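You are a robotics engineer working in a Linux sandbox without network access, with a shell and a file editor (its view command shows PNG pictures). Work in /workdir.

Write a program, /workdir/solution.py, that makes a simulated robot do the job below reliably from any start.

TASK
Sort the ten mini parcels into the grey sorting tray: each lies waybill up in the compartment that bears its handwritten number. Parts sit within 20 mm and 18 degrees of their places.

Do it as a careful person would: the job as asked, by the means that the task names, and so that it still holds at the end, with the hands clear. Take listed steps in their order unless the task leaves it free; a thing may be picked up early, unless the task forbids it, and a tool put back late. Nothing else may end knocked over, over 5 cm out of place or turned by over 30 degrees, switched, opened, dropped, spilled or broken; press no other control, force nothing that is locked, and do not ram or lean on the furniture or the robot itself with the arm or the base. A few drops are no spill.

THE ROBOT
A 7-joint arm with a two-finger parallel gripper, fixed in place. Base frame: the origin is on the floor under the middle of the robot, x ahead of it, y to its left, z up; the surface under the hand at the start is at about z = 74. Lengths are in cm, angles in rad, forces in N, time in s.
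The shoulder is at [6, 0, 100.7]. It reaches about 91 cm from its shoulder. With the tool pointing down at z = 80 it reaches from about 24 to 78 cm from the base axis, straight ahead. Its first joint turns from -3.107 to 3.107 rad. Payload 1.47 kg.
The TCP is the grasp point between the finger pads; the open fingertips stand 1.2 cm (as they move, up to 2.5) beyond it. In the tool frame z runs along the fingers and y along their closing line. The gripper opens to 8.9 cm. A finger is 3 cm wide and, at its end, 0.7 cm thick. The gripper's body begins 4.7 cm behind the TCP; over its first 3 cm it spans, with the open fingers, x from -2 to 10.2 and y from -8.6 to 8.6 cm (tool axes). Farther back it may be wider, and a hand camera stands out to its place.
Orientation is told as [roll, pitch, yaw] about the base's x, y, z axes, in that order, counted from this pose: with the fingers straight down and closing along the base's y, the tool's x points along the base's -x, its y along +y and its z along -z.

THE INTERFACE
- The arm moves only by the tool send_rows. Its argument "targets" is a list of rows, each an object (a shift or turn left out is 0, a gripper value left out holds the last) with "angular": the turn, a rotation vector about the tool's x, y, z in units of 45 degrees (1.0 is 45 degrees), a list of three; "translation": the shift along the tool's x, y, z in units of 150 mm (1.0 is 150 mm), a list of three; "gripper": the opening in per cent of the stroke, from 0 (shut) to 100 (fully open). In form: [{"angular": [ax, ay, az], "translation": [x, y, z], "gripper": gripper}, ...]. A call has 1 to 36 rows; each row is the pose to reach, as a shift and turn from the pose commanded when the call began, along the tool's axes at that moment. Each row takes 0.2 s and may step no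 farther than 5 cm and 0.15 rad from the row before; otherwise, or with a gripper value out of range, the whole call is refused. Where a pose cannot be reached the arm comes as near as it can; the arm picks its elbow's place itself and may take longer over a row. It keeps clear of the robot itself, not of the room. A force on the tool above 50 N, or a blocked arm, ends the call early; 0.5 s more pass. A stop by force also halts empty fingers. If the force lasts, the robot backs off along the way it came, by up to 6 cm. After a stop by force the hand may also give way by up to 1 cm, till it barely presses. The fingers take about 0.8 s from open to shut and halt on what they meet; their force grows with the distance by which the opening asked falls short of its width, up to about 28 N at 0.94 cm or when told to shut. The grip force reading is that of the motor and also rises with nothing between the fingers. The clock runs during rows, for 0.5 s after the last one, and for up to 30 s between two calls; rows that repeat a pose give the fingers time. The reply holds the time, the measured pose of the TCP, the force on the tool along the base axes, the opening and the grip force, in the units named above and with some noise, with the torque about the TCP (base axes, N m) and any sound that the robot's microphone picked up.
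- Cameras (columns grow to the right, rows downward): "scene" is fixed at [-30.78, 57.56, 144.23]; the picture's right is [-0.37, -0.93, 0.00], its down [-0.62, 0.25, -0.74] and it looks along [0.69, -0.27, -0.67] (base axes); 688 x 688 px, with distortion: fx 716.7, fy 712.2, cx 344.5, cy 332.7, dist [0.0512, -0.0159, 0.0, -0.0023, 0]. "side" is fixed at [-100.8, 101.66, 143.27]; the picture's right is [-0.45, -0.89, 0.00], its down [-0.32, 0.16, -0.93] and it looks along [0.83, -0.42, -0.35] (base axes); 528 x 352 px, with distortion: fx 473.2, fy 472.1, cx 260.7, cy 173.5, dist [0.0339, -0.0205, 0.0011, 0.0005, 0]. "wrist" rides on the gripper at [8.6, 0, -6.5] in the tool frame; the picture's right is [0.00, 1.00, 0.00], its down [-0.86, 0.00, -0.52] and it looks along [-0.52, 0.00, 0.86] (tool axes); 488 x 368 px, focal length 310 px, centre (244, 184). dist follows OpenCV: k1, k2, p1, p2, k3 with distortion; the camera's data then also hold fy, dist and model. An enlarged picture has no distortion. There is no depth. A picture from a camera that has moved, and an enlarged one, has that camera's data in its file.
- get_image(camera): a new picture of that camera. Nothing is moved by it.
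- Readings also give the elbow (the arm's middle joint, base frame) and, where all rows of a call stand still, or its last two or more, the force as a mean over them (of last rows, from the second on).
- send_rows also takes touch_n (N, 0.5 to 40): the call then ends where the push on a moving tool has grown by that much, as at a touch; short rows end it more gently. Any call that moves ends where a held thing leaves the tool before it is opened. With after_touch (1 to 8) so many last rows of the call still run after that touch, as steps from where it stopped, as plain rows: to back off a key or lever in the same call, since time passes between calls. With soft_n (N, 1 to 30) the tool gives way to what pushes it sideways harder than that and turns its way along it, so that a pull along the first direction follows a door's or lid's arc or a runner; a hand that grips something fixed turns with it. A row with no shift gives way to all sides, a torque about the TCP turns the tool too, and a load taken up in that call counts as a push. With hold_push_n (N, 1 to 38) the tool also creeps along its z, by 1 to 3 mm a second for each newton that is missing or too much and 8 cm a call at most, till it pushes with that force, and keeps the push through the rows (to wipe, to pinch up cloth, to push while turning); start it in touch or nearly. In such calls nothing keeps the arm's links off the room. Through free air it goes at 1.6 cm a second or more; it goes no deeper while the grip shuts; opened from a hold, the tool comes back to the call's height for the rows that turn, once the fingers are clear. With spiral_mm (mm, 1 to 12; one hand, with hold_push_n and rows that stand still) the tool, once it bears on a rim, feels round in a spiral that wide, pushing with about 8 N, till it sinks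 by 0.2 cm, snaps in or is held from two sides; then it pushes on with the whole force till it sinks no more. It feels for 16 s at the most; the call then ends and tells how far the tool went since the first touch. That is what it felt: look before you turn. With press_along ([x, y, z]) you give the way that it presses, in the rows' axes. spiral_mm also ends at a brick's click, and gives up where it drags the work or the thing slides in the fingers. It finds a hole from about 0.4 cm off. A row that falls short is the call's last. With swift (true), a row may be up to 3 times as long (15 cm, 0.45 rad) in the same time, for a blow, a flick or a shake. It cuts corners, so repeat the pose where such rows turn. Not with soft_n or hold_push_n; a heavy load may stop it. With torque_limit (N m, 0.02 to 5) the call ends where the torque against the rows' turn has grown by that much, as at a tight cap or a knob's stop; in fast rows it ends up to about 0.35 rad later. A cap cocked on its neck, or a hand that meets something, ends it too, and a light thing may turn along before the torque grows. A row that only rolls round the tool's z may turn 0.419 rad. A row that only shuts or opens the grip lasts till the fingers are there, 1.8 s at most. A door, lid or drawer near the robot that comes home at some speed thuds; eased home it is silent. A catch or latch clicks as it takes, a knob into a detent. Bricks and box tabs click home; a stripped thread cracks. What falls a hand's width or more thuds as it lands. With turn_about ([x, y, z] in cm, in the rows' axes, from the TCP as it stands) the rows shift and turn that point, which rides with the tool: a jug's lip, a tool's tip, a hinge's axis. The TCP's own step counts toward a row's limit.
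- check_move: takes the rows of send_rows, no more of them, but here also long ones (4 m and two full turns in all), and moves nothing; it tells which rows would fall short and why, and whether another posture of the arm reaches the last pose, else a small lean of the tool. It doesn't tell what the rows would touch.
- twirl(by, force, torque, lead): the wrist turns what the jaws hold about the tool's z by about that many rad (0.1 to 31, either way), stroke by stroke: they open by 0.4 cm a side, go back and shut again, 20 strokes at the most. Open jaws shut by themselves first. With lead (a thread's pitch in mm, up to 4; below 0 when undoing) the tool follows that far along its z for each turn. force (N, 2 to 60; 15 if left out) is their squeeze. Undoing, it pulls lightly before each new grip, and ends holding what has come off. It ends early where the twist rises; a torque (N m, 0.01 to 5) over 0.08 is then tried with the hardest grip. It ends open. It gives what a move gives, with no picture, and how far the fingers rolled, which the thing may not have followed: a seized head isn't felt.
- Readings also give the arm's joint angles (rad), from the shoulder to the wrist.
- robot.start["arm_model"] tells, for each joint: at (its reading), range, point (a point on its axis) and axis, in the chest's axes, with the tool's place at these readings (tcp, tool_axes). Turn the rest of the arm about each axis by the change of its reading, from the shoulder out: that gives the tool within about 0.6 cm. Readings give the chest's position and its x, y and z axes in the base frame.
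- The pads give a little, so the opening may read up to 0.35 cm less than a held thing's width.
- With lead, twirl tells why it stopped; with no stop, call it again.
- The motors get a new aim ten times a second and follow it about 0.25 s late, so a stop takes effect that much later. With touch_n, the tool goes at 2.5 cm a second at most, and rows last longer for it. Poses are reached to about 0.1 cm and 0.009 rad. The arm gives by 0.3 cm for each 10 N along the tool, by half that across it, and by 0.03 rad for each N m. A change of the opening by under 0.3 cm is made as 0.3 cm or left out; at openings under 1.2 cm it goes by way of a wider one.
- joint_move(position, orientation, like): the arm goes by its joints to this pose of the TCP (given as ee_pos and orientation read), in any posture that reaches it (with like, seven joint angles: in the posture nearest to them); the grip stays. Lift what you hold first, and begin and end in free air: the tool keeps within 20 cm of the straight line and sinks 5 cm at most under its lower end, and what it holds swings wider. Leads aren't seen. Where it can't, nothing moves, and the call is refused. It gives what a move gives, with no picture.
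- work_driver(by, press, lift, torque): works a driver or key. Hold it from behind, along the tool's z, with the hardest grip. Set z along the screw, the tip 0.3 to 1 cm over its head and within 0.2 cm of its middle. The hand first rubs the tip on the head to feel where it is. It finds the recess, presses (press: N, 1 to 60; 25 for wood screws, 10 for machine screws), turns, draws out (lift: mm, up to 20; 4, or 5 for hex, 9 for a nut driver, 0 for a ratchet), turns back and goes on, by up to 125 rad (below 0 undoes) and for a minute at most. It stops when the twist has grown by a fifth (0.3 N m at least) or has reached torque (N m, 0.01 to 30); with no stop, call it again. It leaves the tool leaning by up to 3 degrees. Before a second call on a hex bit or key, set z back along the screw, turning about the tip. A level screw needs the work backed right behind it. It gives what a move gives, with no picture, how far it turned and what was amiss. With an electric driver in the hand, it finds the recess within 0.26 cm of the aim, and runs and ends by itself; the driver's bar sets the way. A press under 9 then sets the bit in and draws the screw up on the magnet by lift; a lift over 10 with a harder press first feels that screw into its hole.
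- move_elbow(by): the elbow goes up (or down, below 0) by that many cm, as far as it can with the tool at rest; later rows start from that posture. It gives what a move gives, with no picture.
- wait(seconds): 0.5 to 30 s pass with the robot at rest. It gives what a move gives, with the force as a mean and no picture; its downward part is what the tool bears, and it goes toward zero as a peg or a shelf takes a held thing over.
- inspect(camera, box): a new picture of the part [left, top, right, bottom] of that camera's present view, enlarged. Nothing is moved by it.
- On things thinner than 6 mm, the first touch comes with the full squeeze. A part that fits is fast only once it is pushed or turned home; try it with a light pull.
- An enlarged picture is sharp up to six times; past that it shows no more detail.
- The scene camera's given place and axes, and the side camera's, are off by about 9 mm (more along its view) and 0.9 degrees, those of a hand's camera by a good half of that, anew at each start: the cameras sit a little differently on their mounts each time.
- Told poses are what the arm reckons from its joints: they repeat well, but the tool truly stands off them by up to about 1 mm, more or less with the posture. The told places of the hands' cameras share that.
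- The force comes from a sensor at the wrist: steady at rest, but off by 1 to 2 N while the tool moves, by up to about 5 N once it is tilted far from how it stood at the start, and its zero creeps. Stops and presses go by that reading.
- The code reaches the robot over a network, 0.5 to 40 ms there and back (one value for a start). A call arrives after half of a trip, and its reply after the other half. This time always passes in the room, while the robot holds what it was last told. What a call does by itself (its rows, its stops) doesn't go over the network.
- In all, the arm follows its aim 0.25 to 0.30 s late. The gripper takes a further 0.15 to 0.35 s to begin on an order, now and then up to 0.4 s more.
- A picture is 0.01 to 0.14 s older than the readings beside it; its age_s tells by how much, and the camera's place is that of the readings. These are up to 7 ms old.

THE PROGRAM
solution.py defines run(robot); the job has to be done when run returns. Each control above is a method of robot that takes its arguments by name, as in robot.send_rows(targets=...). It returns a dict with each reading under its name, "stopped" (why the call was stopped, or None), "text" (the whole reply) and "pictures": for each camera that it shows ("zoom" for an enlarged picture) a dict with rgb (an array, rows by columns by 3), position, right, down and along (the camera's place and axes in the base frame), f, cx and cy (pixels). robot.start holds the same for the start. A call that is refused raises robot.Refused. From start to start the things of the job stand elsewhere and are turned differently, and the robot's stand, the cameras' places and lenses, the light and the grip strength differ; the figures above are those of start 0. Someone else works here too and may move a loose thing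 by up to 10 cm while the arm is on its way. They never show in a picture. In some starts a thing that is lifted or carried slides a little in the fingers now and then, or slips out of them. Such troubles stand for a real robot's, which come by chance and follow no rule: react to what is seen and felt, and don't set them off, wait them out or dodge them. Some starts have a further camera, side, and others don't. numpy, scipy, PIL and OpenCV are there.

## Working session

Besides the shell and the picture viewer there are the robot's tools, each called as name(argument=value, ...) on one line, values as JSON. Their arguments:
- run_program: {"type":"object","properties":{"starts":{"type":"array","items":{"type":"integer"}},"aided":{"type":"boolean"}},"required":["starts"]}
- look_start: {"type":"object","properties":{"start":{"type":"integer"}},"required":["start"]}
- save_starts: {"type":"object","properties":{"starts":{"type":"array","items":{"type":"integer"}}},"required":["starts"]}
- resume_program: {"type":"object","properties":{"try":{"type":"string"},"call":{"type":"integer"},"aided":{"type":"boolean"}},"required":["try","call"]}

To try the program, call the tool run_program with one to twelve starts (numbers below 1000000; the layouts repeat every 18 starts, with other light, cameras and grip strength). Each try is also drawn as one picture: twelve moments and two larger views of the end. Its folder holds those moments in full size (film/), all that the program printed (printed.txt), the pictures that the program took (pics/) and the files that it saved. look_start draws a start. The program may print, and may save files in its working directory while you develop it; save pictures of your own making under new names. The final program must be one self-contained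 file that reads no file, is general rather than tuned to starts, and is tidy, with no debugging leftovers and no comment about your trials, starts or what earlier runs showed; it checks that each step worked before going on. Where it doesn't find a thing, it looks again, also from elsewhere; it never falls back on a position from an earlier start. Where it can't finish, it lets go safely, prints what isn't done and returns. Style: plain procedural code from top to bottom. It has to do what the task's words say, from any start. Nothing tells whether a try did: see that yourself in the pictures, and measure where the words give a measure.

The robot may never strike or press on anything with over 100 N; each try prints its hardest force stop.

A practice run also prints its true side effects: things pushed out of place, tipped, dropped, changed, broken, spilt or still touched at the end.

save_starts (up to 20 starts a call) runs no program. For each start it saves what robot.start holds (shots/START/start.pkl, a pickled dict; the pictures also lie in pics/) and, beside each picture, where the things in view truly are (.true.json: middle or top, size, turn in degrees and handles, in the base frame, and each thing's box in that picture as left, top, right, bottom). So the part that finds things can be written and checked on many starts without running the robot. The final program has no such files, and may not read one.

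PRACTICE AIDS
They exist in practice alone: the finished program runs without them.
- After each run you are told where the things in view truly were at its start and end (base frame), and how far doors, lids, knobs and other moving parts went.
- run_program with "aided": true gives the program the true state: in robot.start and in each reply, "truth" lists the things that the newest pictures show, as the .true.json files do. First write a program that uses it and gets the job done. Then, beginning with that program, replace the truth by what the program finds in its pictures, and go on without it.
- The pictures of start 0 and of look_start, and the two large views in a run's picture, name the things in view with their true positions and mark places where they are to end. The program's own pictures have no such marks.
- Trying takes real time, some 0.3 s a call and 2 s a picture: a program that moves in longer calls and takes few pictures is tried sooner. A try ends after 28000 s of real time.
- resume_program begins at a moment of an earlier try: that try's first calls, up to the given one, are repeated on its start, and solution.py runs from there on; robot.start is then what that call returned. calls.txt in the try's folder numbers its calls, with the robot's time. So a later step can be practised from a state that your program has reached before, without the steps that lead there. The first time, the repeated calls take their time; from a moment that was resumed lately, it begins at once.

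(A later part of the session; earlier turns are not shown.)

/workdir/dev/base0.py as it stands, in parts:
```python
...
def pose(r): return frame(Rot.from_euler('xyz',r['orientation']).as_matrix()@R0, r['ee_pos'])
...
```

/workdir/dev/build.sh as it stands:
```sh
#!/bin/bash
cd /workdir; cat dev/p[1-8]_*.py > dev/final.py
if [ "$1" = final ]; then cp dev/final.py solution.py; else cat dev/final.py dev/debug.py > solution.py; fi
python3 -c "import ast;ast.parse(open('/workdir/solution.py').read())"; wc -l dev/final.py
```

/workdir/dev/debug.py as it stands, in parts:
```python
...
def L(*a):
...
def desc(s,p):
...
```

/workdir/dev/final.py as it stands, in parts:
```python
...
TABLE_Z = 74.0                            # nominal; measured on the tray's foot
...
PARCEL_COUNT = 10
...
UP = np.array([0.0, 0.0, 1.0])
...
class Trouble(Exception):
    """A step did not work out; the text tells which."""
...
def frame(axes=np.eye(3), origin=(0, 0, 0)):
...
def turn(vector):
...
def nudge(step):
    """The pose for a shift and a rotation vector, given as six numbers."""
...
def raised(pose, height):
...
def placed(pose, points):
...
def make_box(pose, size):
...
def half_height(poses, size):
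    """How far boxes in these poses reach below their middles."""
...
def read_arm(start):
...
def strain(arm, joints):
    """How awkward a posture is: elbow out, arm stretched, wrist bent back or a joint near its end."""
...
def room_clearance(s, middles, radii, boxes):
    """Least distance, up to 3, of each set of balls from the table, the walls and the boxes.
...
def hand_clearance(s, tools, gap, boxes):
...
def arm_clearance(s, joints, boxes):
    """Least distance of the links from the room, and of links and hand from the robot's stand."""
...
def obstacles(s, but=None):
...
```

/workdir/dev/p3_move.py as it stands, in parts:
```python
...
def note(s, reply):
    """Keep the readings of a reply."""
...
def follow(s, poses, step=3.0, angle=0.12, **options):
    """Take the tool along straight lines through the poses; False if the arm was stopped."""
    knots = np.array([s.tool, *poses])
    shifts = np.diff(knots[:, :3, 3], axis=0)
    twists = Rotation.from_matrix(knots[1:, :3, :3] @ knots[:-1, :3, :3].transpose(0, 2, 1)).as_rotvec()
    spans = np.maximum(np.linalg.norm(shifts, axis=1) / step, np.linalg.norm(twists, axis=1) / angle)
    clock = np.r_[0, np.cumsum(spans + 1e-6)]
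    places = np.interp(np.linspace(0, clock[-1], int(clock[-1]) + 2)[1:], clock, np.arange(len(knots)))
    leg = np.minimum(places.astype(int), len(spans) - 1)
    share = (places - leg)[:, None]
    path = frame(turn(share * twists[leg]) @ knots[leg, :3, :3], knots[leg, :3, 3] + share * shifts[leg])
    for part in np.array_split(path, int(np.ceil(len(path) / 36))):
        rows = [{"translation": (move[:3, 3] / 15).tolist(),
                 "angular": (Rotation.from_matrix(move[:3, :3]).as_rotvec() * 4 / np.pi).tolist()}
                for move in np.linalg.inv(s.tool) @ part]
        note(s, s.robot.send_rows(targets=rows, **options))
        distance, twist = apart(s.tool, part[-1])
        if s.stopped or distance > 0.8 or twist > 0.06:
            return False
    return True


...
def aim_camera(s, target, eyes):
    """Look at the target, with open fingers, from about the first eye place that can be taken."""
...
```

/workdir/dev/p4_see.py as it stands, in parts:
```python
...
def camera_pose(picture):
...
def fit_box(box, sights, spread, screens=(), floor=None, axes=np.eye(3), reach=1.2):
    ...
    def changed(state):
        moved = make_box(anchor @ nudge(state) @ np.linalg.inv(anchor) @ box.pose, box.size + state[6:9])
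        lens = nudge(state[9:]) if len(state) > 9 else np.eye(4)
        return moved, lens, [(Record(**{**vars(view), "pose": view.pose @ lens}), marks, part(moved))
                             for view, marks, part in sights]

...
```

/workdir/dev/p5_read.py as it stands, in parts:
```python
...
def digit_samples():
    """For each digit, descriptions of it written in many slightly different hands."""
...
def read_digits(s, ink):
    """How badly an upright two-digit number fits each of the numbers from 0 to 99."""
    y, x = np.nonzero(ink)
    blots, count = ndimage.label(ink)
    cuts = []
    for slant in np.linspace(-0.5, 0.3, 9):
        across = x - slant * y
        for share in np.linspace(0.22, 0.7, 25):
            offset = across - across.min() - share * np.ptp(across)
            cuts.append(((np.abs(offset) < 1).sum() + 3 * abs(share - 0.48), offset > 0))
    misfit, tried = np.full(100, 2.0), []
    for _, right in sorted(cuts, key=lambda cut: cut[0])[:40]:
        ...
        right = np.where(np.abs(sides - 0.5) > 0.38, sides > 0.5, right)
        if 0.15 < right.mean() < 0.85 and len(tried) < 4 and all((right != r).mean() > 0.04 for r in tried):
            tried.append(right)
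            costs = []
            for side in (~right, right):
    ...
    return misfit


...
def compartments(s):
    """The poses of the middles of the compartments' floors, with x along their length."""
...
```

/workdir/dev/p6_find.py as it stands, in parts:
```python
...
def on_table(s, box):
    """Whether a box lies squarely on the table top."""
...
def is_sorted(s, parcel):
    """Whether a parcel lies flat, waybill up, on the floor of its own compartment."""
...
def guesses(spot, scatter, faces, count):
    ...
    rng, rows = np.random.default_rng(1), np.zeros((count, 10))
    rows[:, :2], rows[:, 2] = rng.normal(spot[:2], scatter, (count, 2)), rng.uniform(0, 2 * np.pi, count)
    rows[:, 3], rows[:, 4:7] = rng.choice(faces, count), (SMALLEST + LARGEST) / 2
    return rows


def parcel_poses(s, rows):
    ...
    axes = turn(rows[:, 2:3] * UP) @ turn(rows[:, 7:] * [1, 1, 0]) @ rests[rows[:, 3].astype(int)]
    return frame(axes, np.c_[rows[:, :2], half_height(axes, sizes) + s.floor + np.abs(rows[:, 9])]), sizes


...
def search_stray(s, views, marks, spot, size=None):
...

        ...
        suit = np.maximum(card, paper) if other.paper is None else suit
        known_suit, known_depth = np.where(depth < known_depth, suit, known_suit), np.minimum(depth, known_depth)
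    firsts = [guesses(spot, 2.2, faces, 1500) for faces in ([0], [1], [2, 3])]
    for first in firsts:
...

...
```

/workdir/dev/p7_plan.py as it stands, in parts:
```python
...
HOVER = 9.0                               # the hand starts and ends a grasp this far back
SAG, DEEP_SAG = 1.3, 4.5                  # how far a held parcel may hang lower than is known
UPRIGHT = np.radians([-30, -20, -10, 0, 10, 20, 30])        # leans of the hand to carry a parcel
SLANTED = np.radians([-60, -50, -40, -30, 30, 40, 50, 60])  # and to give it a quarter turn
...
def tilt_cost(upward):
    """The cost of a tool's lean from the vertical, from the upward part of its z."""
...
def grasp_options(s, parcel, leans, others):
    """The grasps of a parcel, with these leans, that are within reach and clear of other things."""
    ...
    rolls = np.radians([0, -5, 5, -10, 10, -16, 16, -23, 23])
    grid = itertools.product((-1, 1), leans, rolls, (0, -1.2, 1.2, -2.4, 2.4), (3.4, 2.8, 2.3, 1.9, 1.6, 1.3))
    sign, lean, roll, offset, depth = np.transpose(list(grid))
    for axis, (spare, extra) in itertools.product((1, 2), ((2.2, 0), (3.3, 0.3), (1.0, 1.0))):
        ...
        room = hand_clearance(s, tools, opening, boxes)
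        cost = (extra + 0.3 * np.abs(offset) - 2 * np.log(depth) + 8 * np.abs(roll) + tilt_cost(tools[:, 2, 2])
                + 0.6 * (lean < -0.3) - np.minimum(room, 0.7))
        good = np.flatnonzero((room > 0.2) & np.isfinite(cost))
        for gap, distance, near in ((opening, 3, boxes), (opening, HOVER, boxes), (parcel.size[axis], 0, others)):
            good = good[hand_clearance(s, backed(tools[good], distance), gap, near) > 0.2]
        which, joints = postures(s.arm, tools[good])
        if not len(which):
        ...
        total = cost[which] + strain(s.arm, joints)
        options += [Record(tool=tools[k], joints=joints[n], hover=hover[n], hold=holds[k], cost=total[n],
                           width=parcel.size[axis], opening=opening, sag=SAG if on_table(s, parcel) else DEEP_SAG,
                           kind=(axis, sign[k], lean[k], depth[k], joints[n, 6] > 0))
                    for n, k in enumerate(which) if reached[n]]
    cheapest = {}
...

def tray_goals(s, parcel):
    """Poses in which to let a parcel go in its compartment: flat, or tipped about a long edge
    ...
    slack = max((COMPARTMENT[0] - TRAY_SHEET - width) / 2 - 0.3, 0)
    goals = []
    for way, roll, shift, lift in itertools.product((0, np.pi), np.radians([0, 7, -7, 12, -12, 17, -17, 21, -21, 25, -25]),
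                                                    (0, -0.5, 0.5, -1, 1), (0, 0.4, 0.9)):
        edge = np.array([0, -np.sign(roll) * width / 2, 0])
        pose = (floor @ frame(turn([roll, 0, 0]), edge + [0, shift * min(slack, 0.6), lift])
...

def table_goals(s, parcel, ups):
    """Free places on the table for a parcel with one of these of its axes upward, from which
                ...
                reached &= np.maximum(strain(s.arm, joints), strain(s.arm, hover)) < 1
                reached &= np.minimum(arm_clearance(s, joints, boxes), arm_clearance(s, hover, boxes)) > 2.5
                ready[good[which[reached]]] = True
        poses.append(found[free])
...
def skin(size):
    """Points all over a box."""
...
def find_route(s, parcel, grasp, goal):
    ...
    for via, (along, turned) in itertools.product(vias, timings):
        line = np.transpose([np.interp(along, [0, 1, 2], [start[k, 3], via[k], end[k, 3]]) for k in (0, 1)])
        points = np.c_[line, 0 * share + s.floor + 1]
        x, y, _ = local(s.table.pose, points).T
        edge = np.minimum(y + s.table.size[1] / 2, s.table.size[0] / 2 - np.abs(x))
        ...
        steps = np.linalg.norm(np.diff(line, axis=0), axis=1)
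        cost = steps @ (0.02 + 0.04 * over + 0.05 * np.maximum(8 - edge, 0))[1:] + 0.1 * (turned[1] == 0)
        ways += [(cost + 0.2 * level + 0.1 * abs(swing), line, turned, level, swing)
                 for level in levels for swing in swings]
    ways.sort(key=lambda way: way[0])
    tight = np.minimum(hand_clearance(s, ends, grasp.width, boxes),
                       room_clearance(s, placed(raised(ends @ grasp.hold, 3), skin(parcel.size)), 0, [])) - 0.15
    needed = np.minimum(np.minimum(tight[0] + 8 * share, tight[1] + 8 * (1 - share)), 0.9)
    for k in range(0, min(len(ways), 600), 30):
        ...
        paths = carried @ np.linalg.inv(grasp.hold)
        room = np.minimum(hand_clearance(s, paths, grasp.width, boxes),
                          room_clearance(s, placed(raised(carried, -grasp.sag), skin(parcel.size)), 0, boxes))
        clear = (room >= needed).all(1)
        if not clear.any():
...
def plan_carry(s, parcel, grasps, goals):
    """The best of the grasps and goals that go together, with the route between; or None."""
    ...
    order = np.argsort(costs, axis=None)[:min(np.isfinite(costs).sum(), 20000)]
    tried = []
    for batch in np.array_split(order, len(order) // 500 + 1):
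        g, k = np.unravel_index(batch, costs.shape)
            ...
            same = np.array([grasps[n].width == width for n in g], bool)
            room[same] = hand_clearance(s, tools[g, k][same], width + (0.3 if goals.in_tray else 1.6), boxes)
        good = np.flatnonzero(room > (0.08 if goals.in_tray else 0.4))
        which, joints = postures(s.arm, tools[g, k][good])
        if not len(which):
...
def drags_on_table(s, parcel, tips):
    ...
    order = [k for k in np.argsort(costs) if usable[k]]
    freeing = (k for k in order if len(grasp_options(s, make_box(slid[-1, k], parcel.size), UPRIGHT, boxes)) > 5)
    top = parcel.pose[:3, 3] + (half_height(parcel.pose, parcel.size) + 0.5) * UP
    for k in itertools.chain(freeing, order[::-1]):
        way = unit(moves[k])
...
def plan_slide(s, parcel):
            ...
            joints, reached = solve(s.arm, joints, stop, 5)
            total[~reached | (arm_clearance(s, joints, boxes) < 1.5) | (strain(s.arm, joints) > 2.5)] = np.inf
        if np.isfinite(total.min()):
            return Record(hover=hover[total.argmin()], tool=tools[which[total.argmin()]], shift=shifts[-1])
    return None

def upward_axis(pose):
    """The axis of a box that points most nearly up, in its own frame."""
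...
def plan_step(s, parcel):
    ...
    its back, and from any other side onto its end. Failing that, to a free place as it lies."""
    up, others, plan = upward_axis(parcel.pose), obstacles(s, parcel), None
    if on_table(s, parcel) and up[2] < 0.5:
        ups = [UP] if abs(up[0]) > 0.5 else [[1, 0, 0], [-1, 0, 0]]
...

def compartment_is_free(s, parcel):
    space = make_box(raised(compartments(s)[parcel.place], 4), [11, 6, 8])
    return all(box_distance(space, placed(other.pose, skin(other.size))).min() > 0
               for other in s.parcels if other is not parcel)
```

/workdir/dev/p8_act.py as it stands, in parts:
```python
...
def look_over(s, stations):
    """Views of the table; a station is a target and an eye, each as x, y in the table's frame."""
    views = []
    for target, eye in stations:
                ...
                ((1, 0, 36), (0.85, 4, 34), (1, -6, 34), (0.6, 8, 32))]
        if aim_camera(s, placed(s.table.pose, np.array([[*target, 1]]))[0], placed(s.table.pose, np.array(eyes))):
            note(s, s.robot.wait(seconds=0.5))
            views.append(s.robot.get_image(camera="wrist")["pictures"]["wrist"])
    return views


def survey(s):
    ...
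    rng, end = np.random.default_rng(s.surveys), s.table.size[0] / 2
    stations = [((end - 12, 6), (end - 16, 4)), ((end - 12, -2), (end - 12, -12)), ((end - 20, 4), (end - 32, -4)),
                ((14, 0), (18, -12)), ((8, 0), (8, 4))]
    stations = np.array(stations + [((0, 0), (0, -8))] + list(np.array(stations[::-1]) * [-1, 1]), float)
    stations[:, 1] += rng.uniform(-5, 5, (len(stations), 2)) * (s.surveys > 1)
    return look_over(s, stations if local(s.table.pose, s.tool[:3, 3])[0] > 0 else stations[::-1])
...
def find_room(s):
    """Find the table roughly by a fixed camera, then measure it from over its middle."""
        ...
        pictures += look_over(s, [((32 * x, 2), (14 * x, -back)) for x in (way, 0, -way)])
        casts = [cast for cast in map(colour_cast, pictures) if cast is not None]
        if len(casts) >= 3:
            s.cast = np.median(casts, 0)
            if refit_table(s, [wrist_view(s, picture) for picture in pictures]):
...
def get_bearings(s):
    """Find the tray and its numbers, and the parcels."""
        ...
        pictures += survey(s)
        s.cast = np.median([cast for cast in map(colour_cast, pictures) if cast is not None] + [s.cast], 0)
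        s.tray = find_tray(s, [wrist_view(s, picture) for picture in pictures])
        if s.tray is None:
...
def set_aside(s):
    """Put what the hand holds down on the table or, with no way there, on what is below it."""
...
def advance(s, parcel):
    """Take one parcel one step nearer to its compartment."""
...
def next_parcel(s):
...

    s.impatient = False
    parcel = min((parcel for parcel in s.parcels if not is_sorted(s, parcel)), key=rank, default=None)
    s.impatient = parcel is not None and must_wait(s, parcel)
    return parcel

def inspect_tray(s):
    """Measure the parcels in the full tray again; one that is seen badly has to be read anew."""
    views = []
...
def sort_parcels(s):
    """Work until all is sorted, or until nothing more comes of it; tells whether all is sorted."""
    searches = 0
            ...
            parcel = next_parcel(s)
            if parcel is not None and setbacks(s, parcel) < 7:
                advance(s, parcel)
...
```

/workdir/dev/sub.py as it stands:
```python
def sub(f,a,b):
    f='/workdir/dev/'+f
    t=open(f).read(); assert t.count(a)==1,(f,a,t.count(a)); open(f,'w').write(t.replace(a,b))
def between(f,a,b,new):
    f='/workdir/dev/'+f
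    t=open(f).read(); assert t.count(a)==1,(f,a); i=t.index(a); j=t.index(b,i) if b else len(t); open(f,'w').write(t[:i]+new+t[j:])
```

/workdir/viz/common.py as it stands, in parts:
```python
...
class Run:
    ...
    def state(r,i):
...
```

```bash
cd /workdir && rm -rf dev/bak2 && mkdir dev/bak2 && cp dev/p[1-8]_*.py dev/bak2/ && cat > /tmp/tidy.py <<'EOF'
exec(open('/workdir/dev/sub.py').read())
sub('p3_move.py','''    path = frame(turn(share * twists[leg]) @ knots[leg, :3, :3], knots[leg, :3, 3] + share * shifts[leg])
''','''    path = frame(turn(share * twists[leg]) @ knots[leg, :3, :3],
                 knots[leg, :3, 3] + share * shifts[leg])
''')
sub('p4_see.py','''        moved = make_box(anchor @ nudge(state) @ np.linalg.inv(anchor) @ box.pose, box.size + state[6:9])
''','''        moved = make_box(anchor @ nudge(state) @ np.linalg.inv(anchor) @ box.pose,
                         box.size + state[6:9])
''')
sub('p5_read.py','''        if 0.15 < right.mean() < 0.85 and len(tried) < 4 and all((right != r).mean() > 0.04 for r in tried):
''','''        is_new = all((right != earlier).mean() > 0.04 for earlier in tried)
        if is_new and len(tried) < 4 and 0.15 < right.mean() < 0.85:
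''')
sub('p6_find.py','''    rows[:, :2], rows[:, 2] = rng.normal(spot[:2], scatter, (count, 2)), rng.uniform(0, 2 * np.pi, count)
''','''    rows[:, :2] = rng.normal(spot[:2], scatter, (count, 2))
    rows[:, 2] = rng.uniform(0, 2 * np.pi, count)
''')
sub('p6_find.py','''    return frame(axes, np.c_[rows[:, :2], half_height(axes, sizes) + s.floor + np.abs(rows[:, 9])]), sizes
''','''    heights = half_height(axes, sizes) + s.floor + np.abs(rows[:, 9])
    return frame(axes, np.c_[rows[:, :2], heights]), sizes
''')
sub('p6_find.py','''        known_suit, known_depth = np.where(depth < known_depth, suit, known_suit), np.minimum(depth, known_depth)
''','''        known_suit = np.where(depth < known_depth, suit, known_suit)
        known_depth = np.minimum(depth, known_depth)
''')
P='p7_plan.py'
sub(P,'''    grid = itertools.product((-1, 1), leans, rolls, (0, -1.2, 1.2, -2.4, 2.4), (3.4, 2.8, 2.3, 1.9, 1.6, 1.3))
''','''    offsets, depths = (0, -1.2, 1.2, -2.4, 2.4), (3.4, 2.8, 2.3, 1.9, 1.6, 1.3)
    sag = SAG if on_table(s, parcel) else DEEP_SAG
    grid = itertools.product((-1, 1), leans, rolls, offsets, depths)
''')
sub(P,'''        cost = (extra + 0.3 * np.abs(offset) - 2 * np.log(depth) + 8 * np.abs(roll) + tilt_cost(tools[:, 2, 2])
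                + 0.6 * (lean < -0.3) - np.minimum(room, 0.7))
''','''        cost = (extra + 0.3 * np.abs(offset) - 2 * np.log(depth) + 8 * np.abs(roll)
                + tilt_cost(tools[:, 2, 2]) + 0.6 * (lean < -0.3) - np.minimum(room, 0.7))
''')
sub(P,'''        for gap, distance, near in ((opening, 3, boxes), (opening, HOVER, boxes), (parcel.size[axis], 0, others)):
''','''        for gap, distance, near in ((opening, 3, boxes), (opening, HOVER, boxes),
                                    (parcel.size[axis], 0, others)):
''')
sub(P,'''        options += [Record(tool=tools[k], joints=joints[n], hover=hover[n], hold=holds[k], cost=total[n],
                           width=parcel.size[axis], opening=opening, sag=SAG if on_table(s, parcel) else DEEP_SAG,
''','''        options += [Record(tool=tools[k], joints=joints[n], hover=hover[n], hold=holds[k],
                           cost=total[n], width=parcel.size[axis], opening=opening, sag=sag,
''')
sub(P,'''    goals = []
    for way, roll, shift, lift in itertools.product((0, np.pi), np.radians([0, 7, -7, 12, -12, 17, -17, 21, -21, 25, -25]),
                                                    (0, -0.5, 0.5, -1, 1), (0, 0.4, 0.9)):
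''','''    rolls = np.radians([0, 7, -7, 12, -12, 17, -17, 21, -21, 25, -25])
    shifts, lifts, goals = (0, -0.5, 0.5, -1, 1), (0, 0.4, 0.9), []
    for way, roll, shift, lift in itertools.product((0, np.pi), rolls, shifts, lifts):
''')
sub(P,'''                reached &= np.minimum(arm_clearance(s, joints, boxes), arm_clearance(s, hover, boxes)) > 2.5
''','''                reached &= arm_clearance(s, joints, boxes) > 2.5
                reached &= arm_clearance(s, hover, boxes) > 2.5
''')
sub(P,'''        line = np.transpose([np.interp(along, [0, 1, 2], [start[k, 3], via[k], end[k, 3]]) for k in (0, 1)])
''','''        line = np.transpose([np.interp(along, [0, 1, 2], [start[k, 3], via[k], end[k, 3]])
                             for k in (0, 1)])
''')
sub(P,'''        cost = steps @ (0.02 + 0.04 * over + 0.05 * np.maximum(8 - edge, 0))[1:] + 0.1 * (turned[1] == 0)
''','''        risk = 0.02 + 0.04 * over + 0.05 * np.maximum(8 - edge, 0)
        cost = steps @ risk[1:] + 0.1 * (turned[1] == 0)
''')
sub(P,'''    tight = np.minimum(hand_clearance(s, ends, grasp.width, boxes),
                       room_clearance(s, placed(raised(ends @ grasp.hold, 3), skin(parcel.size)), 0, [])) - 0.15
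''','''    lifted = placed(raised(ends @ grasp.hold, 3), skin(parcel.size))
    tight = np.minimum(hand_clearance(s, ends, grasp.width, boxes),
                       room_clearance(s, lifted, 0, [])) - 0.15
''')
sub(P,'''        room = np.minimum(hand_clearance(s, paths, grasp.width, boxes),
                          room_clearance(s, placed(raised(carried, -grasp.sag), skin(parcel.size)), 0, boxes))
''','''        sagged = placed(raised(carried, -grasp.sag), skin(parcel.size))
        room = np.minimum(hand_clearance(s, paths, grasp.width, boxes),
                          room_clearance(s, sagged, 0, boxes))
''')
sub(P,'''    tried = []
    for batch in''','''    spare, margin = (0.3, 0.08) if goals.in_tray else (1.6, 0.4)
    tried = []
    for batch in''')
sub(P,'''width + (0.3 if goals.in_tray else 1.6), boxes)
        good = np.flatnonzero(room > (0.08 if goals.in_tray else 0.4))
''','''width + spare, boxes)
        good = np.flatnonzero(room > margin)
''')
sub(P,'''    freeing = (k for k in order if len(grasp_options(s, make_box(slid[-1, k], parcel.size), UPRIGHT, boxes)) > 5)
''','''    freeing = (k for k in order
               if len(grasp_options(s, make_box(slid[-1, k], parcel.size), UPRIGHT, boxes)) > 5)
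''')
sub(P,'''            total[~reached | (arm_clearance(s, joints, boxes) < 1.5) | (strain(s.arm, joints) > 2.5)] = np.inf
        if np.isfinite(total.min()):
            return Record(hover=hover[total.argmin()], tool=tools[which[total.argmin()]], shift=shifts[-1])
''','''            reached &= (arm_clearance(s, joints, boxes) > 1.5) & (strain(s.arm, joints) < 2.5)
            total[~reached] = np.inf
        best = total.argmin()
        if np.isfinite(total[best]):
            return Record(hover=hover[best], tool=tools[which[best]], shift=shifts[-1])
''')
between(P,'''    up, others, plan = upward_axis(parcel.pose), obstacles(s, parcel), None
''','''

def compartment_is_free''','''    def attempt(leans, goals):
        return plan_carry(s, parcel, grasp_options(s, parcel, leans, obstacles(s, parcel)), goals)

    up, plan = upward_axis(parcel.pose), None
    if on_table(s, parcel) and up[2] < 0.5:
        ups = [UP] if abs(up[0]) > 0.5 else [[1, 0, 0], [-1, 0, 0]]
        plan = attempt(SLANTED, table_goals(s, parcel, ups))
    elif on_table(s, parcel) and parcel.place is not None and compartment_is_free(s, parcel):
        plan = attempt(UPRIGHT, tray_goals(s, parcel))
    return plan or attempt(UPRIGHT, table_goals(s, parcel, [up]))
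''')
A='p8_act.py'
sub(A,'''        if aim_camera(s, placed(s.table.pose, np.array([[*target, 1]]))[0], placed(s.table.pose, np.array(eyes))):
''','''        spot, *eyes = placed(s.table.pose, np.array([[*target, 1], *eyes]))
        if aim_camera(s, spot, eyes):
''')
sub(A,'''    """Views of the table; a station is a target and an eye, each as x, y in the table's frame."""
    views = []''','''    """Pictures of the table; a station is a target and an eye, each as x, y in the table's frame."""
    pictures = []''')
sub(A,'''            views.append(s.robot.get_image(camera="wrist")["pictures"]["wrist"])
    return views
''','''            pictures.append(s.robot.get_image(camera="wrist")["pictures"]["wrist"])
    return pictures
''')
between(A,'''    stations = [((end - 12, 6)''','''    stations[:, 1] +=''','''    half = np.array([((end - 12, 6), (end - 16, 4)), ((end - 12, -2), (end - 12, -12)),
                     ((end - 20, 4), (end - 32, -4)), ((14, 0), (18, -12)), ((8, 0), (8, 4))])
    stations = np.concatenate([half, [((0, 0), (0, -8))], half[::-1] * [-1, 1]])
''')
sub(A,'''        s.cast = np.median([cast for cast in map(colour_cast, pictures) if cast is not None] + [s.cast], 0)
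''','''        casts = [cast for cast in map(colour_cast, pictures) if cast is not None]
        s.cast = np.median(casts + [s.cast], 0)
''')
sub(A,'''    s.impatient = False
    parcel = min((parcel for parcel in s.parcels if not is_sorted(s, parcel)), key=rank, default=None)
''','''    s.impatient = False
    left = [parcel for parcel in s.parcels if not is_sorted(s, parcel) and setbacks(s, parcel) < 7]
    parcel = min(left, key=rank, default=None)
''')
between(A,'''            if parcel is not None and setbacks(s, parcel) < 7:''',None,'''            if parcel is not None:
                advance(s, parcel)
            elif s.inspected:
                return
            else:
                inspect_tray(s)
        except (Trouble, s.robot.Refused) as trouble:
            print(f"Trying again: {trouble}.")
    raise Trouble("too many steps went wrong")


def report(s):
    filled = [parcel.place for parcel in s.parcels if is_sorted(s, parcel)]
    if len(filled) == PARCEL_COUNT:
        print("All ten parcels lie waybill up in their compartments.")
    elif filled:
        missing = [number for place, number in enumerate(s.numbers) if place not in filled]
        print(f"Not done: the parcels numbered {missing} are not sorted.")
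    else:
        print("Not done: no parcel is sorted.")


def run(robot):
    s = Record(
        robot=robot, arm=read_arm(robot.start), digits=digit_samples(),
        chance=np.random.default_rng(0),
        correction=np.eye(4),             # how the hand's camera sits off its told place
        floor=TABLE_Z, table=None,
        doubt=12.0,                       # how much nearer than thought the walls may be
        tray=None, numbers=None,          # the numbers go by compartment
        parcels=[], surveys=0,
        held=None,                        # the parcel in the hand and its grasp
        lost=None,                        # a parcel that has to be searched for
        setbacks=[],                      # the places where steps went wrong
        stale=False,                      # the tray has moved since it was measured
        impatient=False,                  # no parcel can go before the one that should wait
        inspected=False)                  # nothing was moved since the tray was inspected
    note(s, robot.start)
    s.mount = np.linalg.inv(s.tool) @ camera_pose(robot.start["pictures"]["wrist"])
    try:
        find_room(s)
        get_bearings(s)
        sort_parcels(s)
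    except (Trouble, robot.Refused) as trouble:
        print(f"Stopped: {trouble}.")
    if s.held is not None:
        with contextlib.suppress(Trouble, robot.Refused):
            set_aside(s)
    report(s)
''')
sub(A,'''    """Work until all is sorted, or until nothing more comes of it; tells whether all is sorted."""''','''    """Work until all is sorted and inspected, or until nothing more can be done."""''')
sub(A,'''Measure the parcels in the full tray again;''','''Measure the parcels in the tray again;''')
EOF
python3 /tmp/tidy.py && dev/build.sh final && awk 'length>104{print FNR": "length}' dev/final.py; awk 'length>100' dev/final.py | wc -l; sed -n '/^def inspect_tray/,$p' dev/final.py; cat viz/common.py
```

```text
1942 dev/final.py
28
def inspect_tray(s):
    """Measure the parcels in the tray again; one that is seen badly has to be read anew."""
    views = []
    for x in (-11, 0, 11):
        spot = placed(s.tray.pose, np.array([[x, 0, 3]]))[0]
        views += look_at(s, spot, [-0.2 * s.table.pose[:3, 1]], 22)
    check_tray(s, views)
    marks = update_parcels(s, views)
    for parcel in s.parcels:
        fit = refit_parcel(s, parcel, views, marks)
        parcel.pose = fit.box.pose
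        if fit.good < 20 or fit.share < 0.6:
            parcel.misfit = parcel.place = None
    s.inspected = True


def sort_parcels(s):
    """Work until all is sorted and inspected, or until nothing more can be done."""
    searches = 0
    for _ in range(90):
        try:
            if s.held is not None:
                set_aside(s)
            if s.lost is not None:
                look_for_lost(s)
            if s.stale or (len(s.parcels) < PARCEL_COUNT and searches < 2):
                take_stock(s)
                searches = searches + 1 if len(s.parcels) < PARCEL_COUNT else 0
                continue
            parcel = next_parcel(s)
            if parcel is not None:
                advance(s, parcel)
            elif s.inspected:
                return
            else:
                inspect_tray(s)
        except (Trouble, s.robot.Refused) as trouble:
            print(f"Trying again: {trouble}.")
    raise Trouble("too many steps went wrong")


def report(s):
    filled = [parcel.place for parcel in s.parcels if is_sorted(s, parcel)]
    if len(filled) == PARCEL_COUNT:
        print("All ten parcels lie waybill up in their compartments.")
    elif filled:
        missing = [number for place, number in enumerate(s.numbers) if place not in filled]
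        print(f"Not done: the parcels numbered {missing} are not sorted.")
    else:
        print("Not done: no parcel is sorted.")


def run(robot):
    s = Record(
        robot=robot, arm=read_arm(robot.start), digits=digit_samples(),
        chance=np.random.default_rng(0),
        correction=np.eye(4),             # how the hand's camera sits off its told place
        floor=TABLE_Z, table=None,
        doubt=12.0,                       # how much nearer than thought the walls may be
        tray=None, numbers=None,          # the numbers go by compartment
        parcels=[], surveys=0,
        held=None,                        # the parcel in the hand and its grasp
        lost=None,                        # a parcel that has to be searched for
        setbacks=[],                      # the places where steps went wrong
        stale=False,                      # the tray has moved since it was measured
        impatient=False,                  # no parcel can go before the one that should wait
        inspected=False)                  # nothing was moved since the tray was inspected
    note(s, robot.start)
    s.mount = np.linalg.inv(s.tool) @ camera_pose(robot.start["pictures"]["wrist"])
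    try:
        find_room(s)
        get_bearings(s)
        sort_parcels(s)
    except (Trouble, robot.Refused) as trouble:
        print(f"Stopped: {trouble}.")
    if s.held is not None:
        with contextlib.suppress(Trouble, robot.Refused):
            set_aside(s)
    report(s)
import pickle, sys, time, json, os
exec(open('/workdir/dev/final.py').read())
np.set_printoptions(precision=2,suppress=True,linewidth=170)
def draw(view,boxes,marks=None):
    im=view.rgb[...,::-1].copy()
    if marks is not None:
        im[marks==0]=im[marks==0]//2+np.array([90,0,0],'u1'); e=(marks>0)&~grown(marks>0,-1); im[e]=(0,255,255)
    for b in boxes:
        if local(view.pose,corners(b))[:,2].min()<1: continue
        p=project(view,corners(b))
        for i in range(8):
            for k in (1,2,4):
                if not i&k: cv2.line(im,tuple((p[i]*8).astype(int)),tuple((p[i|k]*8).astype(int)),(0,0,255),1,cv2.LINE_AA,3)
    return im
def sheet(ims,cols=3,name='/workdir/viz/a.png'):
    ims=list(ims)
    while len(ims)%cols: ims.append(np.zeros_like(ims[0]))
    cv2.imwrite(name,np.vstack([np.hstack(ims[i:i+cols]) for i in range(0,len(ims),cols)]))
def load6(n):
    tp,ts,st,out=pickle.load(open(f'/workdir/runs/006_start{n}/data.pkl','rb'))
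    s=Record(arm=read_arm(st),tray=None,parcels=[],correction=np.eye(4),floor=74.,gap=8.9,doubt=0,setbacks=[],chance=np.random.default_rng(0),impatient=False)
    note(s,st); s.mount=np.linalg.inv(s.tool)@camera_pose(st['pictures']['wrist'])
    p=st['pictures']['scene']; s.table=find_table(s,[make_view(p,colour_cast(p))]); s.cast=np.median([colour_cast(o[3]) for o in out],0)
    return s,[wrist_view(s,o[3]) for o in out]

import glob
class Run:
    def __init__(r,d):
        r.d=glob.glob(f'/workdir/runs/{d}*')[0]; r.P=pickle.load(open(r.d+'/pics.pkl','rb'))
        fs=[f for f in glob.glob(r.d+'/pics/*.png') if ('wrist' in f or 'zoom' in f) and not os.path.basename(f).startswith('000')]
        r.files=sorted(fs,key=lambda f:int(os.path.basename(f).split('_')[0]))
        if len(r.files)!=len(r.P): print('count mismatch',len(r.files),len(r.P))
    def idx(r,lo,hi=None): return [i for i,(p,m) in enumerate(r.P) if lo<=m['call']<=(hi or lo)]
    def state(r,i):
        import copy
        s=Record(**copy.deepcopy(r.P[i][1]['state'])); s.chance=np.random.default_rng(0); s.doubt=getattr(s,"doubt",0); s.setbacks=getattr(s,"setbacks",[]); return s
    def pic(r,i): return dict(r.P[i][0],rgb=cv2.imread(r.files[i])[...,::-1].copy())
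    def view(r,i,s=None):
        s0=r.state(i)
        if s is not None: s0.correction,s0.mount,s0.cast=s.correction,s.mount,s.cast
        return wrist_view(s0,r.pic(i))
```

```bash
cd /workdir && timeout 550 python3 viz/mc.py "range(4,6)" 1.8; cat > dev/t_slide.py <<'EOF'

_ps=plan_step; _left=[4]
def plan_step(s,parcel):
    if _left[0] and on_table(s,parcel) and not getattr(s,'slid',False):
        _left[0]-=1; s.slid=True
        if not setbacks(s,parcel): s.setbacks.append(parcel.pose[:3,3])
        L('FORCED SLIDE of',desc(s,parcel))
        return None
    s.slid=False
    return _ps(s,parcel)
_lfl=look_for_lost
def look_for_lost(s):
    p=s.lost; _lfl(s); q=min(s.parcels,key=lambda o:np.linalg.norm(o.pose[:3,3]-p.pose[:3,3]))
    L('SLIDE RESULT expected',desc(s,p),'found',desc(s,q))
EOF
cat dev/final.py dev/debug.py dev/t_slide.py > solution.py
```

```text
4 118 2 21s []
5 18 0 26s []
```

run_program(starts=[7])

```text
start 7: the program ran to its end; ended at 1031 s after 710 calls; force stops 0; side effects: none; picture: runs/021_start7/film.png
truly, at the start (base frame, cm): 
truly, at the end (base frame, cm): sorting tray middle [45.9, 5.4, 74.9], turned -86.0 degrees; mini parcel middle [39.1, 19.6, 76.4], turned -86.0 degrees; mini parcel middle [41.1, -9.3, 76.2], turned 94.0 degrees; mini parcel middle [52.1, 5.8, 76.7], turned -86.0 degrees; mini parcel middle [40.3, 5.1, 76.5], turned -86.0 degrees; mini parcel middle [53.0, -8.5, 76.1], turned 93.0 degrees; mini parcel middle [51.1, 20.2, 76.3], turned -87.0 degrees; mini parcel middle [51.5, 13.0, 76.6], turned 93.0 degrees; mini parcel middle [39.7, 12.2, 76.8], turned 95.0 degrees; mini parcel middle [52.6, -1.5, 76.4], turned -87.0 degrees; mini parcel middle [40.7, -2.1, 76.1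], turned 95.0 degrees
Trying again: a parcel was not where the fingers went for it.
Trying again: a parcel slipped out of the fingers.
Trying again: a parcel slipped out of the fingers.
Trying again: a parcel slipped out of the fingers.
All ten parcels lie waybill up in their compartments.
```

```bash
cd /workdir && grep -E "DROP|MISPL|TROUBLE|stray|SLIDE|STOCK|INSPECT|lowered False|follow stopped|failed|REFUSED|bearings" runs/021_start7/log.txt | cut -c1-260; dev/build.sh final; cmp solution.py dev/final.py
```

```text
[   57 c50] bearings corr [ 0.07  0.2  -0.47] [-0.41 -0.05 -0.57] floor 73.98 table [48.05  4.2 ] [101.85  39.87   2.4 ] tray [45.82  5.44 74.93] [-1.47 -2.08  2.15] [85, 76, 70, 63, 58, 52, 35, 27, 21, 16]
[   69 c59] FORCED SLIDE of #16 tb(23.2,-6.3) z1.82 up[-0.  0.  1.] size[9.9  5.46 3.65]
[   71 c59]   SLIDE (array([-0.6 , -1.37,  0.  ]), array([156.,   0.,   6.]))
[   83 c63]   follow stopped stopped in row 22: the force on the tool changed by as much as was asked; the commanded pose now lies on the row's line, as far along as the tool got {'step': 0.1, 'touch_n': 4} off 0.74 0.00 [-0.29  0.1  -0.12  2.49  0.02  0.45 -0
[   97 c73] SLIDE RESULT expected #16 tb(24.5,-7.0) z1.82 up[-0.  0.  1.] size[9.9  5.46 3.65] found #? tb(24.4,-6.8) z1.87 up[ 0. -0.  1.] size[9.86 5.4  3.73]
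[  149 c106] FORCED SLIDE of #58 tb(-25.6,-11.4) z1.91 up[0. 0. 1.] size[10.2   5.55  3.82]
[  151 c106]   SLIDE (array([-1.37,  0.6 ,  0.  ]), array([96.,  0.,  6.]))
[  163 c110]   follow stopped stopped in row 23: the force on the tool changed by as much as was asked; the commanded pose now lies on the row's line, as far along as the tool got {'step': 0.1, 'touch_n': 4} off 0.77 0.01 [ 0.76  0.14 -0.02  2.39 -0.12  0.67  
[  181 c120] SLIDE RESULT expected #58 tb(-26.4,-12.7) z1.91 up[0. 0. 1.] size[10.2   5.55  3.82] found #? tb(-26.2,-12.5) z1.91 up[ 0. -0.  1.] size[10.19  5.51  3.81]
[  207 c140]   follow stopped stopped in row 12: the force on the tool changed by as much as was asked; the commanded pose now lies on the row's line, as far along as the tool got {'step': 0.5, 'touch_n': 6} off 1.18 0.01 [ 0.95  0.65 -0.01  1.66  0.02  0.84  
[  210 c142] TROUBLE a parcel was not where the fingers went for it
[  228 c156] SLIDE RESULT expected #52 tb(-44.6,-1.7) z1.58 up[ 0. -0.  1.] size[10.78  5.73  3.16] found #? tb(-45.1,-7.0) z1.59 up[-0. -0.  1.] size[10.76  5.66  3.18]
[  237 c165] FORCED SLIDE of #52 tb(-45.2,-7.0) z1.61 up[-0. -0.  1.] size[10.74  5.68  3.22]
[  238 c165]   SLIDE (array([ 1.77, -2.42,  0.  ]), array([156., -20.,  -0.]))
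[  255 c171]   follow stopped stopped in row 21: the force on the tool changed by as much as was asked; the commanded pose now lies on the row's line, as far along as the tool got {'step': 0.1, 'touch_n': 4} off 0.79 0.00 [1.03 0.42 0.03 2.15 0.12 0.22 1.35]
[  273 c183] SLIDE RESULT expected #52 tb(-42.6,-5.5) z1.61 up[-0. -0.  1.] size[10.74  5.68  3.22] found #? tb(-42.7,-5.8) z1.61 up[-0. -0.  1.] size[10.79  5.73  3.22]
[  342 c225] FORCED SLIDE of #? tb(-28.9,9.7) z2.27 up[ 0.  0. -1.] size[9.64 5.3  4.53]
[  343 c225]   SLIDE (array([1.21, 0.89, 0.  ]), array([-174.,   -3.,    5.]))
[  358 c231]   follow stopped stopped in row 23: the force on the tool changed by as much as was asked; the commanded pose now lies on the row's line, as far along as the tool got {'step': 0.1, 'touch_n': 4} off 0.63 0.01 [0.59 0.46 0.02 1.92 0.   0.66 0.49]
[  376 c243] SLIDE RESULT expected #? tb(-29.7,11.0) z2.27 up[ 0.  0. -1.] size[9.64 5.3  4.53] found #? tb(-29.5,10.5) z2.30 up[ 0. -0. -1.] size[9.64 5.25 4.59]
[  659 c417]   follow stopped stopped in row 3: the held thing left the tool; the commanded pose is now the measured one {'step': 1.0} off 0.09 0.00 [-0.66  0.37 -0.02  2.05  0.01  0.72 -0.3 ]
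[  661 c419] TROUBLE a parcel slipped out of the fingers
[  669 c427] SLIDE RESULT expected #35 tb(36.5,-6.0) z4.46 up[ 0. -0.  1.] size[10.03  4.93  3.93] found #? tb(36.4,-6.1) z2.02 up[-0.  0.  1.] size[9.87 4.91 4.03]
[  703 c447]   follow stopped stopped in row 1: the held thing left the tool; the commanded pose is now the measured one {} off 0.13 0.00 [-0.26  0.12  0.23  2.23 -0.02  0.78 -0.07]
[  703 c448] TROUBLE a parcel slipped out of the fingers
[  712 c456]   stray #? tb(6.1,3.7) z2.15 up[-0.01 -0.03  1.  ] size[9.99 4.97 3.95] [-7.36 -6.11  1.2 ]
[  712 c456] SLIDE RESULT expected #35 tb(6.1,3.6) z9.38 up[-0.  0.  1.] size[9.99 4.97 3.95] found #? tb(6.1,3.7) z2.28 up[-0.02  0.01  1.  ] size[9.99 4.97 3.95]
[  906 c560]   follow stopped stopped in row 1: the held thing left the tool; the commanded pose is now the measured one {} off 0.10 0.00 [ 0.06  0.21  0.38  2.13 -0.11  0.79  0.44]
[  906 c561] TROUBLE a parcel slipped out of the fingers
[  918 c569]   stray #? tb(-15.5,4.7) z2.22 up[-0.02 -0.02  1.  ] size[9.9  5.44 3.71] [14.31 -6.16  1.27]
[  918 c569] SLIDE RESULT expected #16 tb(-15.5,4.5) z9.19 up[0. 0. 1.] size[9.9  5.44 3.71] found #? tb(-15.6,4.7) z2.29 up[-0.04  0.02  1.  ] size[9.9  5.44 3.71]
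[ 1164 c710] INSPECT None
1942 dev/final.py
```

View /workdir/runs/021_start7/film.png

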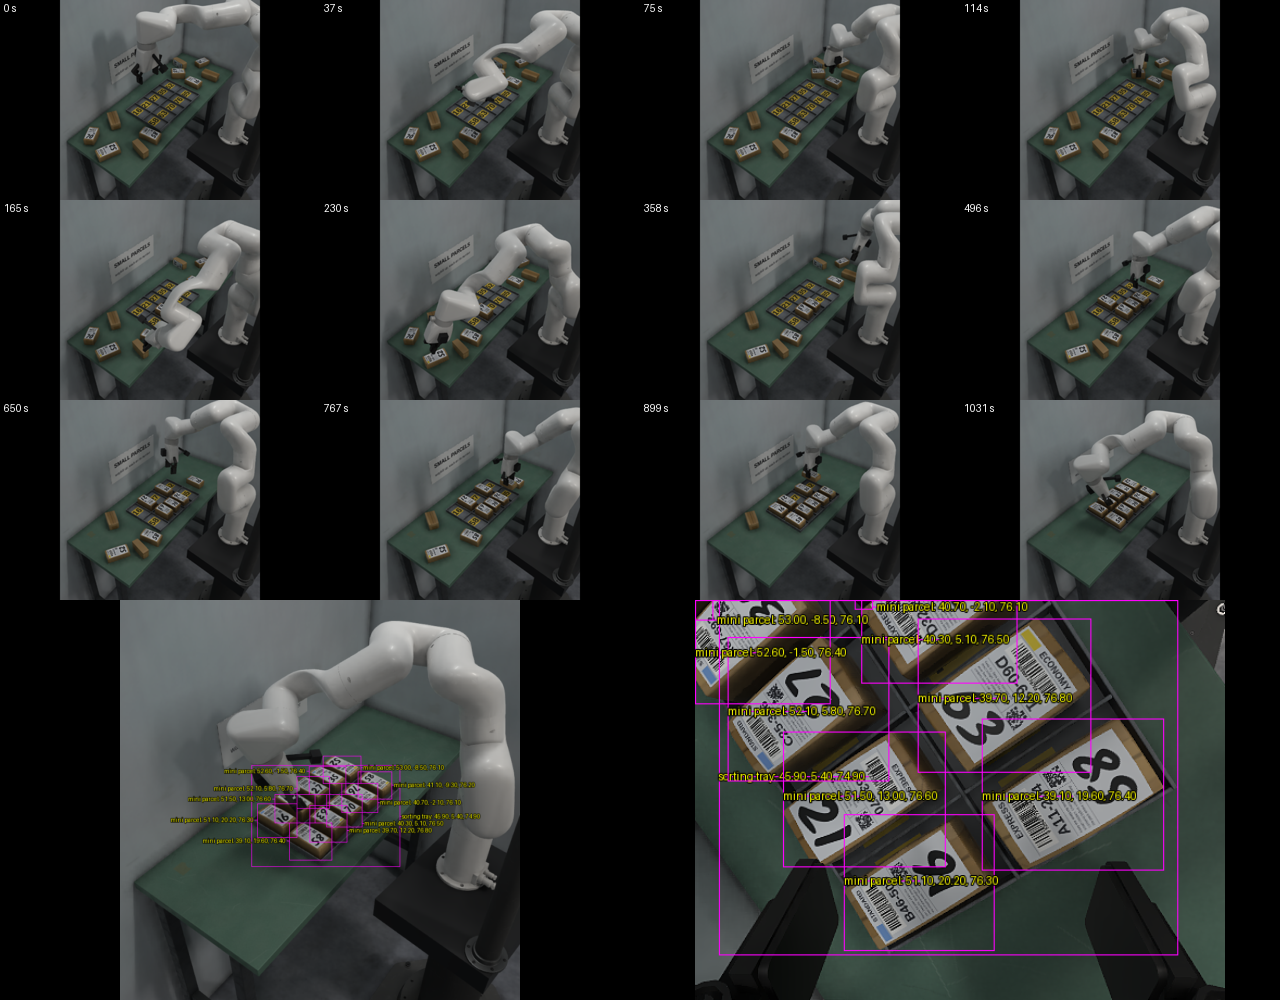

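```bash
cd /workdir && python3 - <<'EOF'
exec(open('/workdir/dev/sub.py').read())
A='p8_act.py'
sub(A,'''def report(s):
''','''def stand_clear(s):
    """Take the empty hand high over the robot's side of the table."""
    spot, eye = placed(s.table.pose, np.array([[0, 0, 1], [0, -8, 36]]))
    aim_camera(s, spot, [eye])


def report(s):
''')
sub(A,'''        sort_parcels(s)
''','''        sort_parcels(s)
        stand_clear(s)
''')
EOF
dev/build.sh final; cmp solution.py dev/final.py && python3 - <<'EOF'
import ast,builtins,re
src=open('/workdir/solution.py').read(); t=ast.parse(src)
top=[n.name for n in t.body if isinstance(n,(ast.FunctionDef,ast.ClassDef))]
for n in t.body:
    if isinstance(n,ast.Assign): top+=[x.id for tg in n.targets for x in ast.walk(tg) if isinstance(x,ast.Name)]
    if isinstance(n,(ast.Import,ast.ImportFrom)): top+=[a.asname or a.name for a in n.names]
loads=[x.id for x in ast.walk(t) if isinstance(x,ast.Name) and isinstance(x.ctx,ast.Load)]
print('unused top',[n for n in top if n not in loads], 'dups',[n for n in set(top) if top.count(n)>1])
for f in t.body:
    if isinstance(f,ast.FunctionDef):
        st={x.id for x in ast.walk(f) if isinstance(x,ast.Name) and isinstance(x.ctx,ast.Store)}|{x.arg for x in ast.walk(f) if isinstance(x,ast.arg)}|{x.name for x in ast.walk(f) if isinstance(x,(ast.FunctionDef,ast.ExceptHandler)) and x is not f and x.name}
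        ld={x.id for x in ast.walk(f) if isinstance(x,ast.Name) and isinstance(x.ctx,ast.Load)}
        u=st-ld-{'_'}; m=ld-st-set(top)-set(dir(builtins))
        if u or m: print(f.name,'unused',u,'undefined',m)
print(re.findall(r'open\(|pickle|truth',src))
EOF
```

```text
1949 dev/final.py
unused top [] dups []
[]
```

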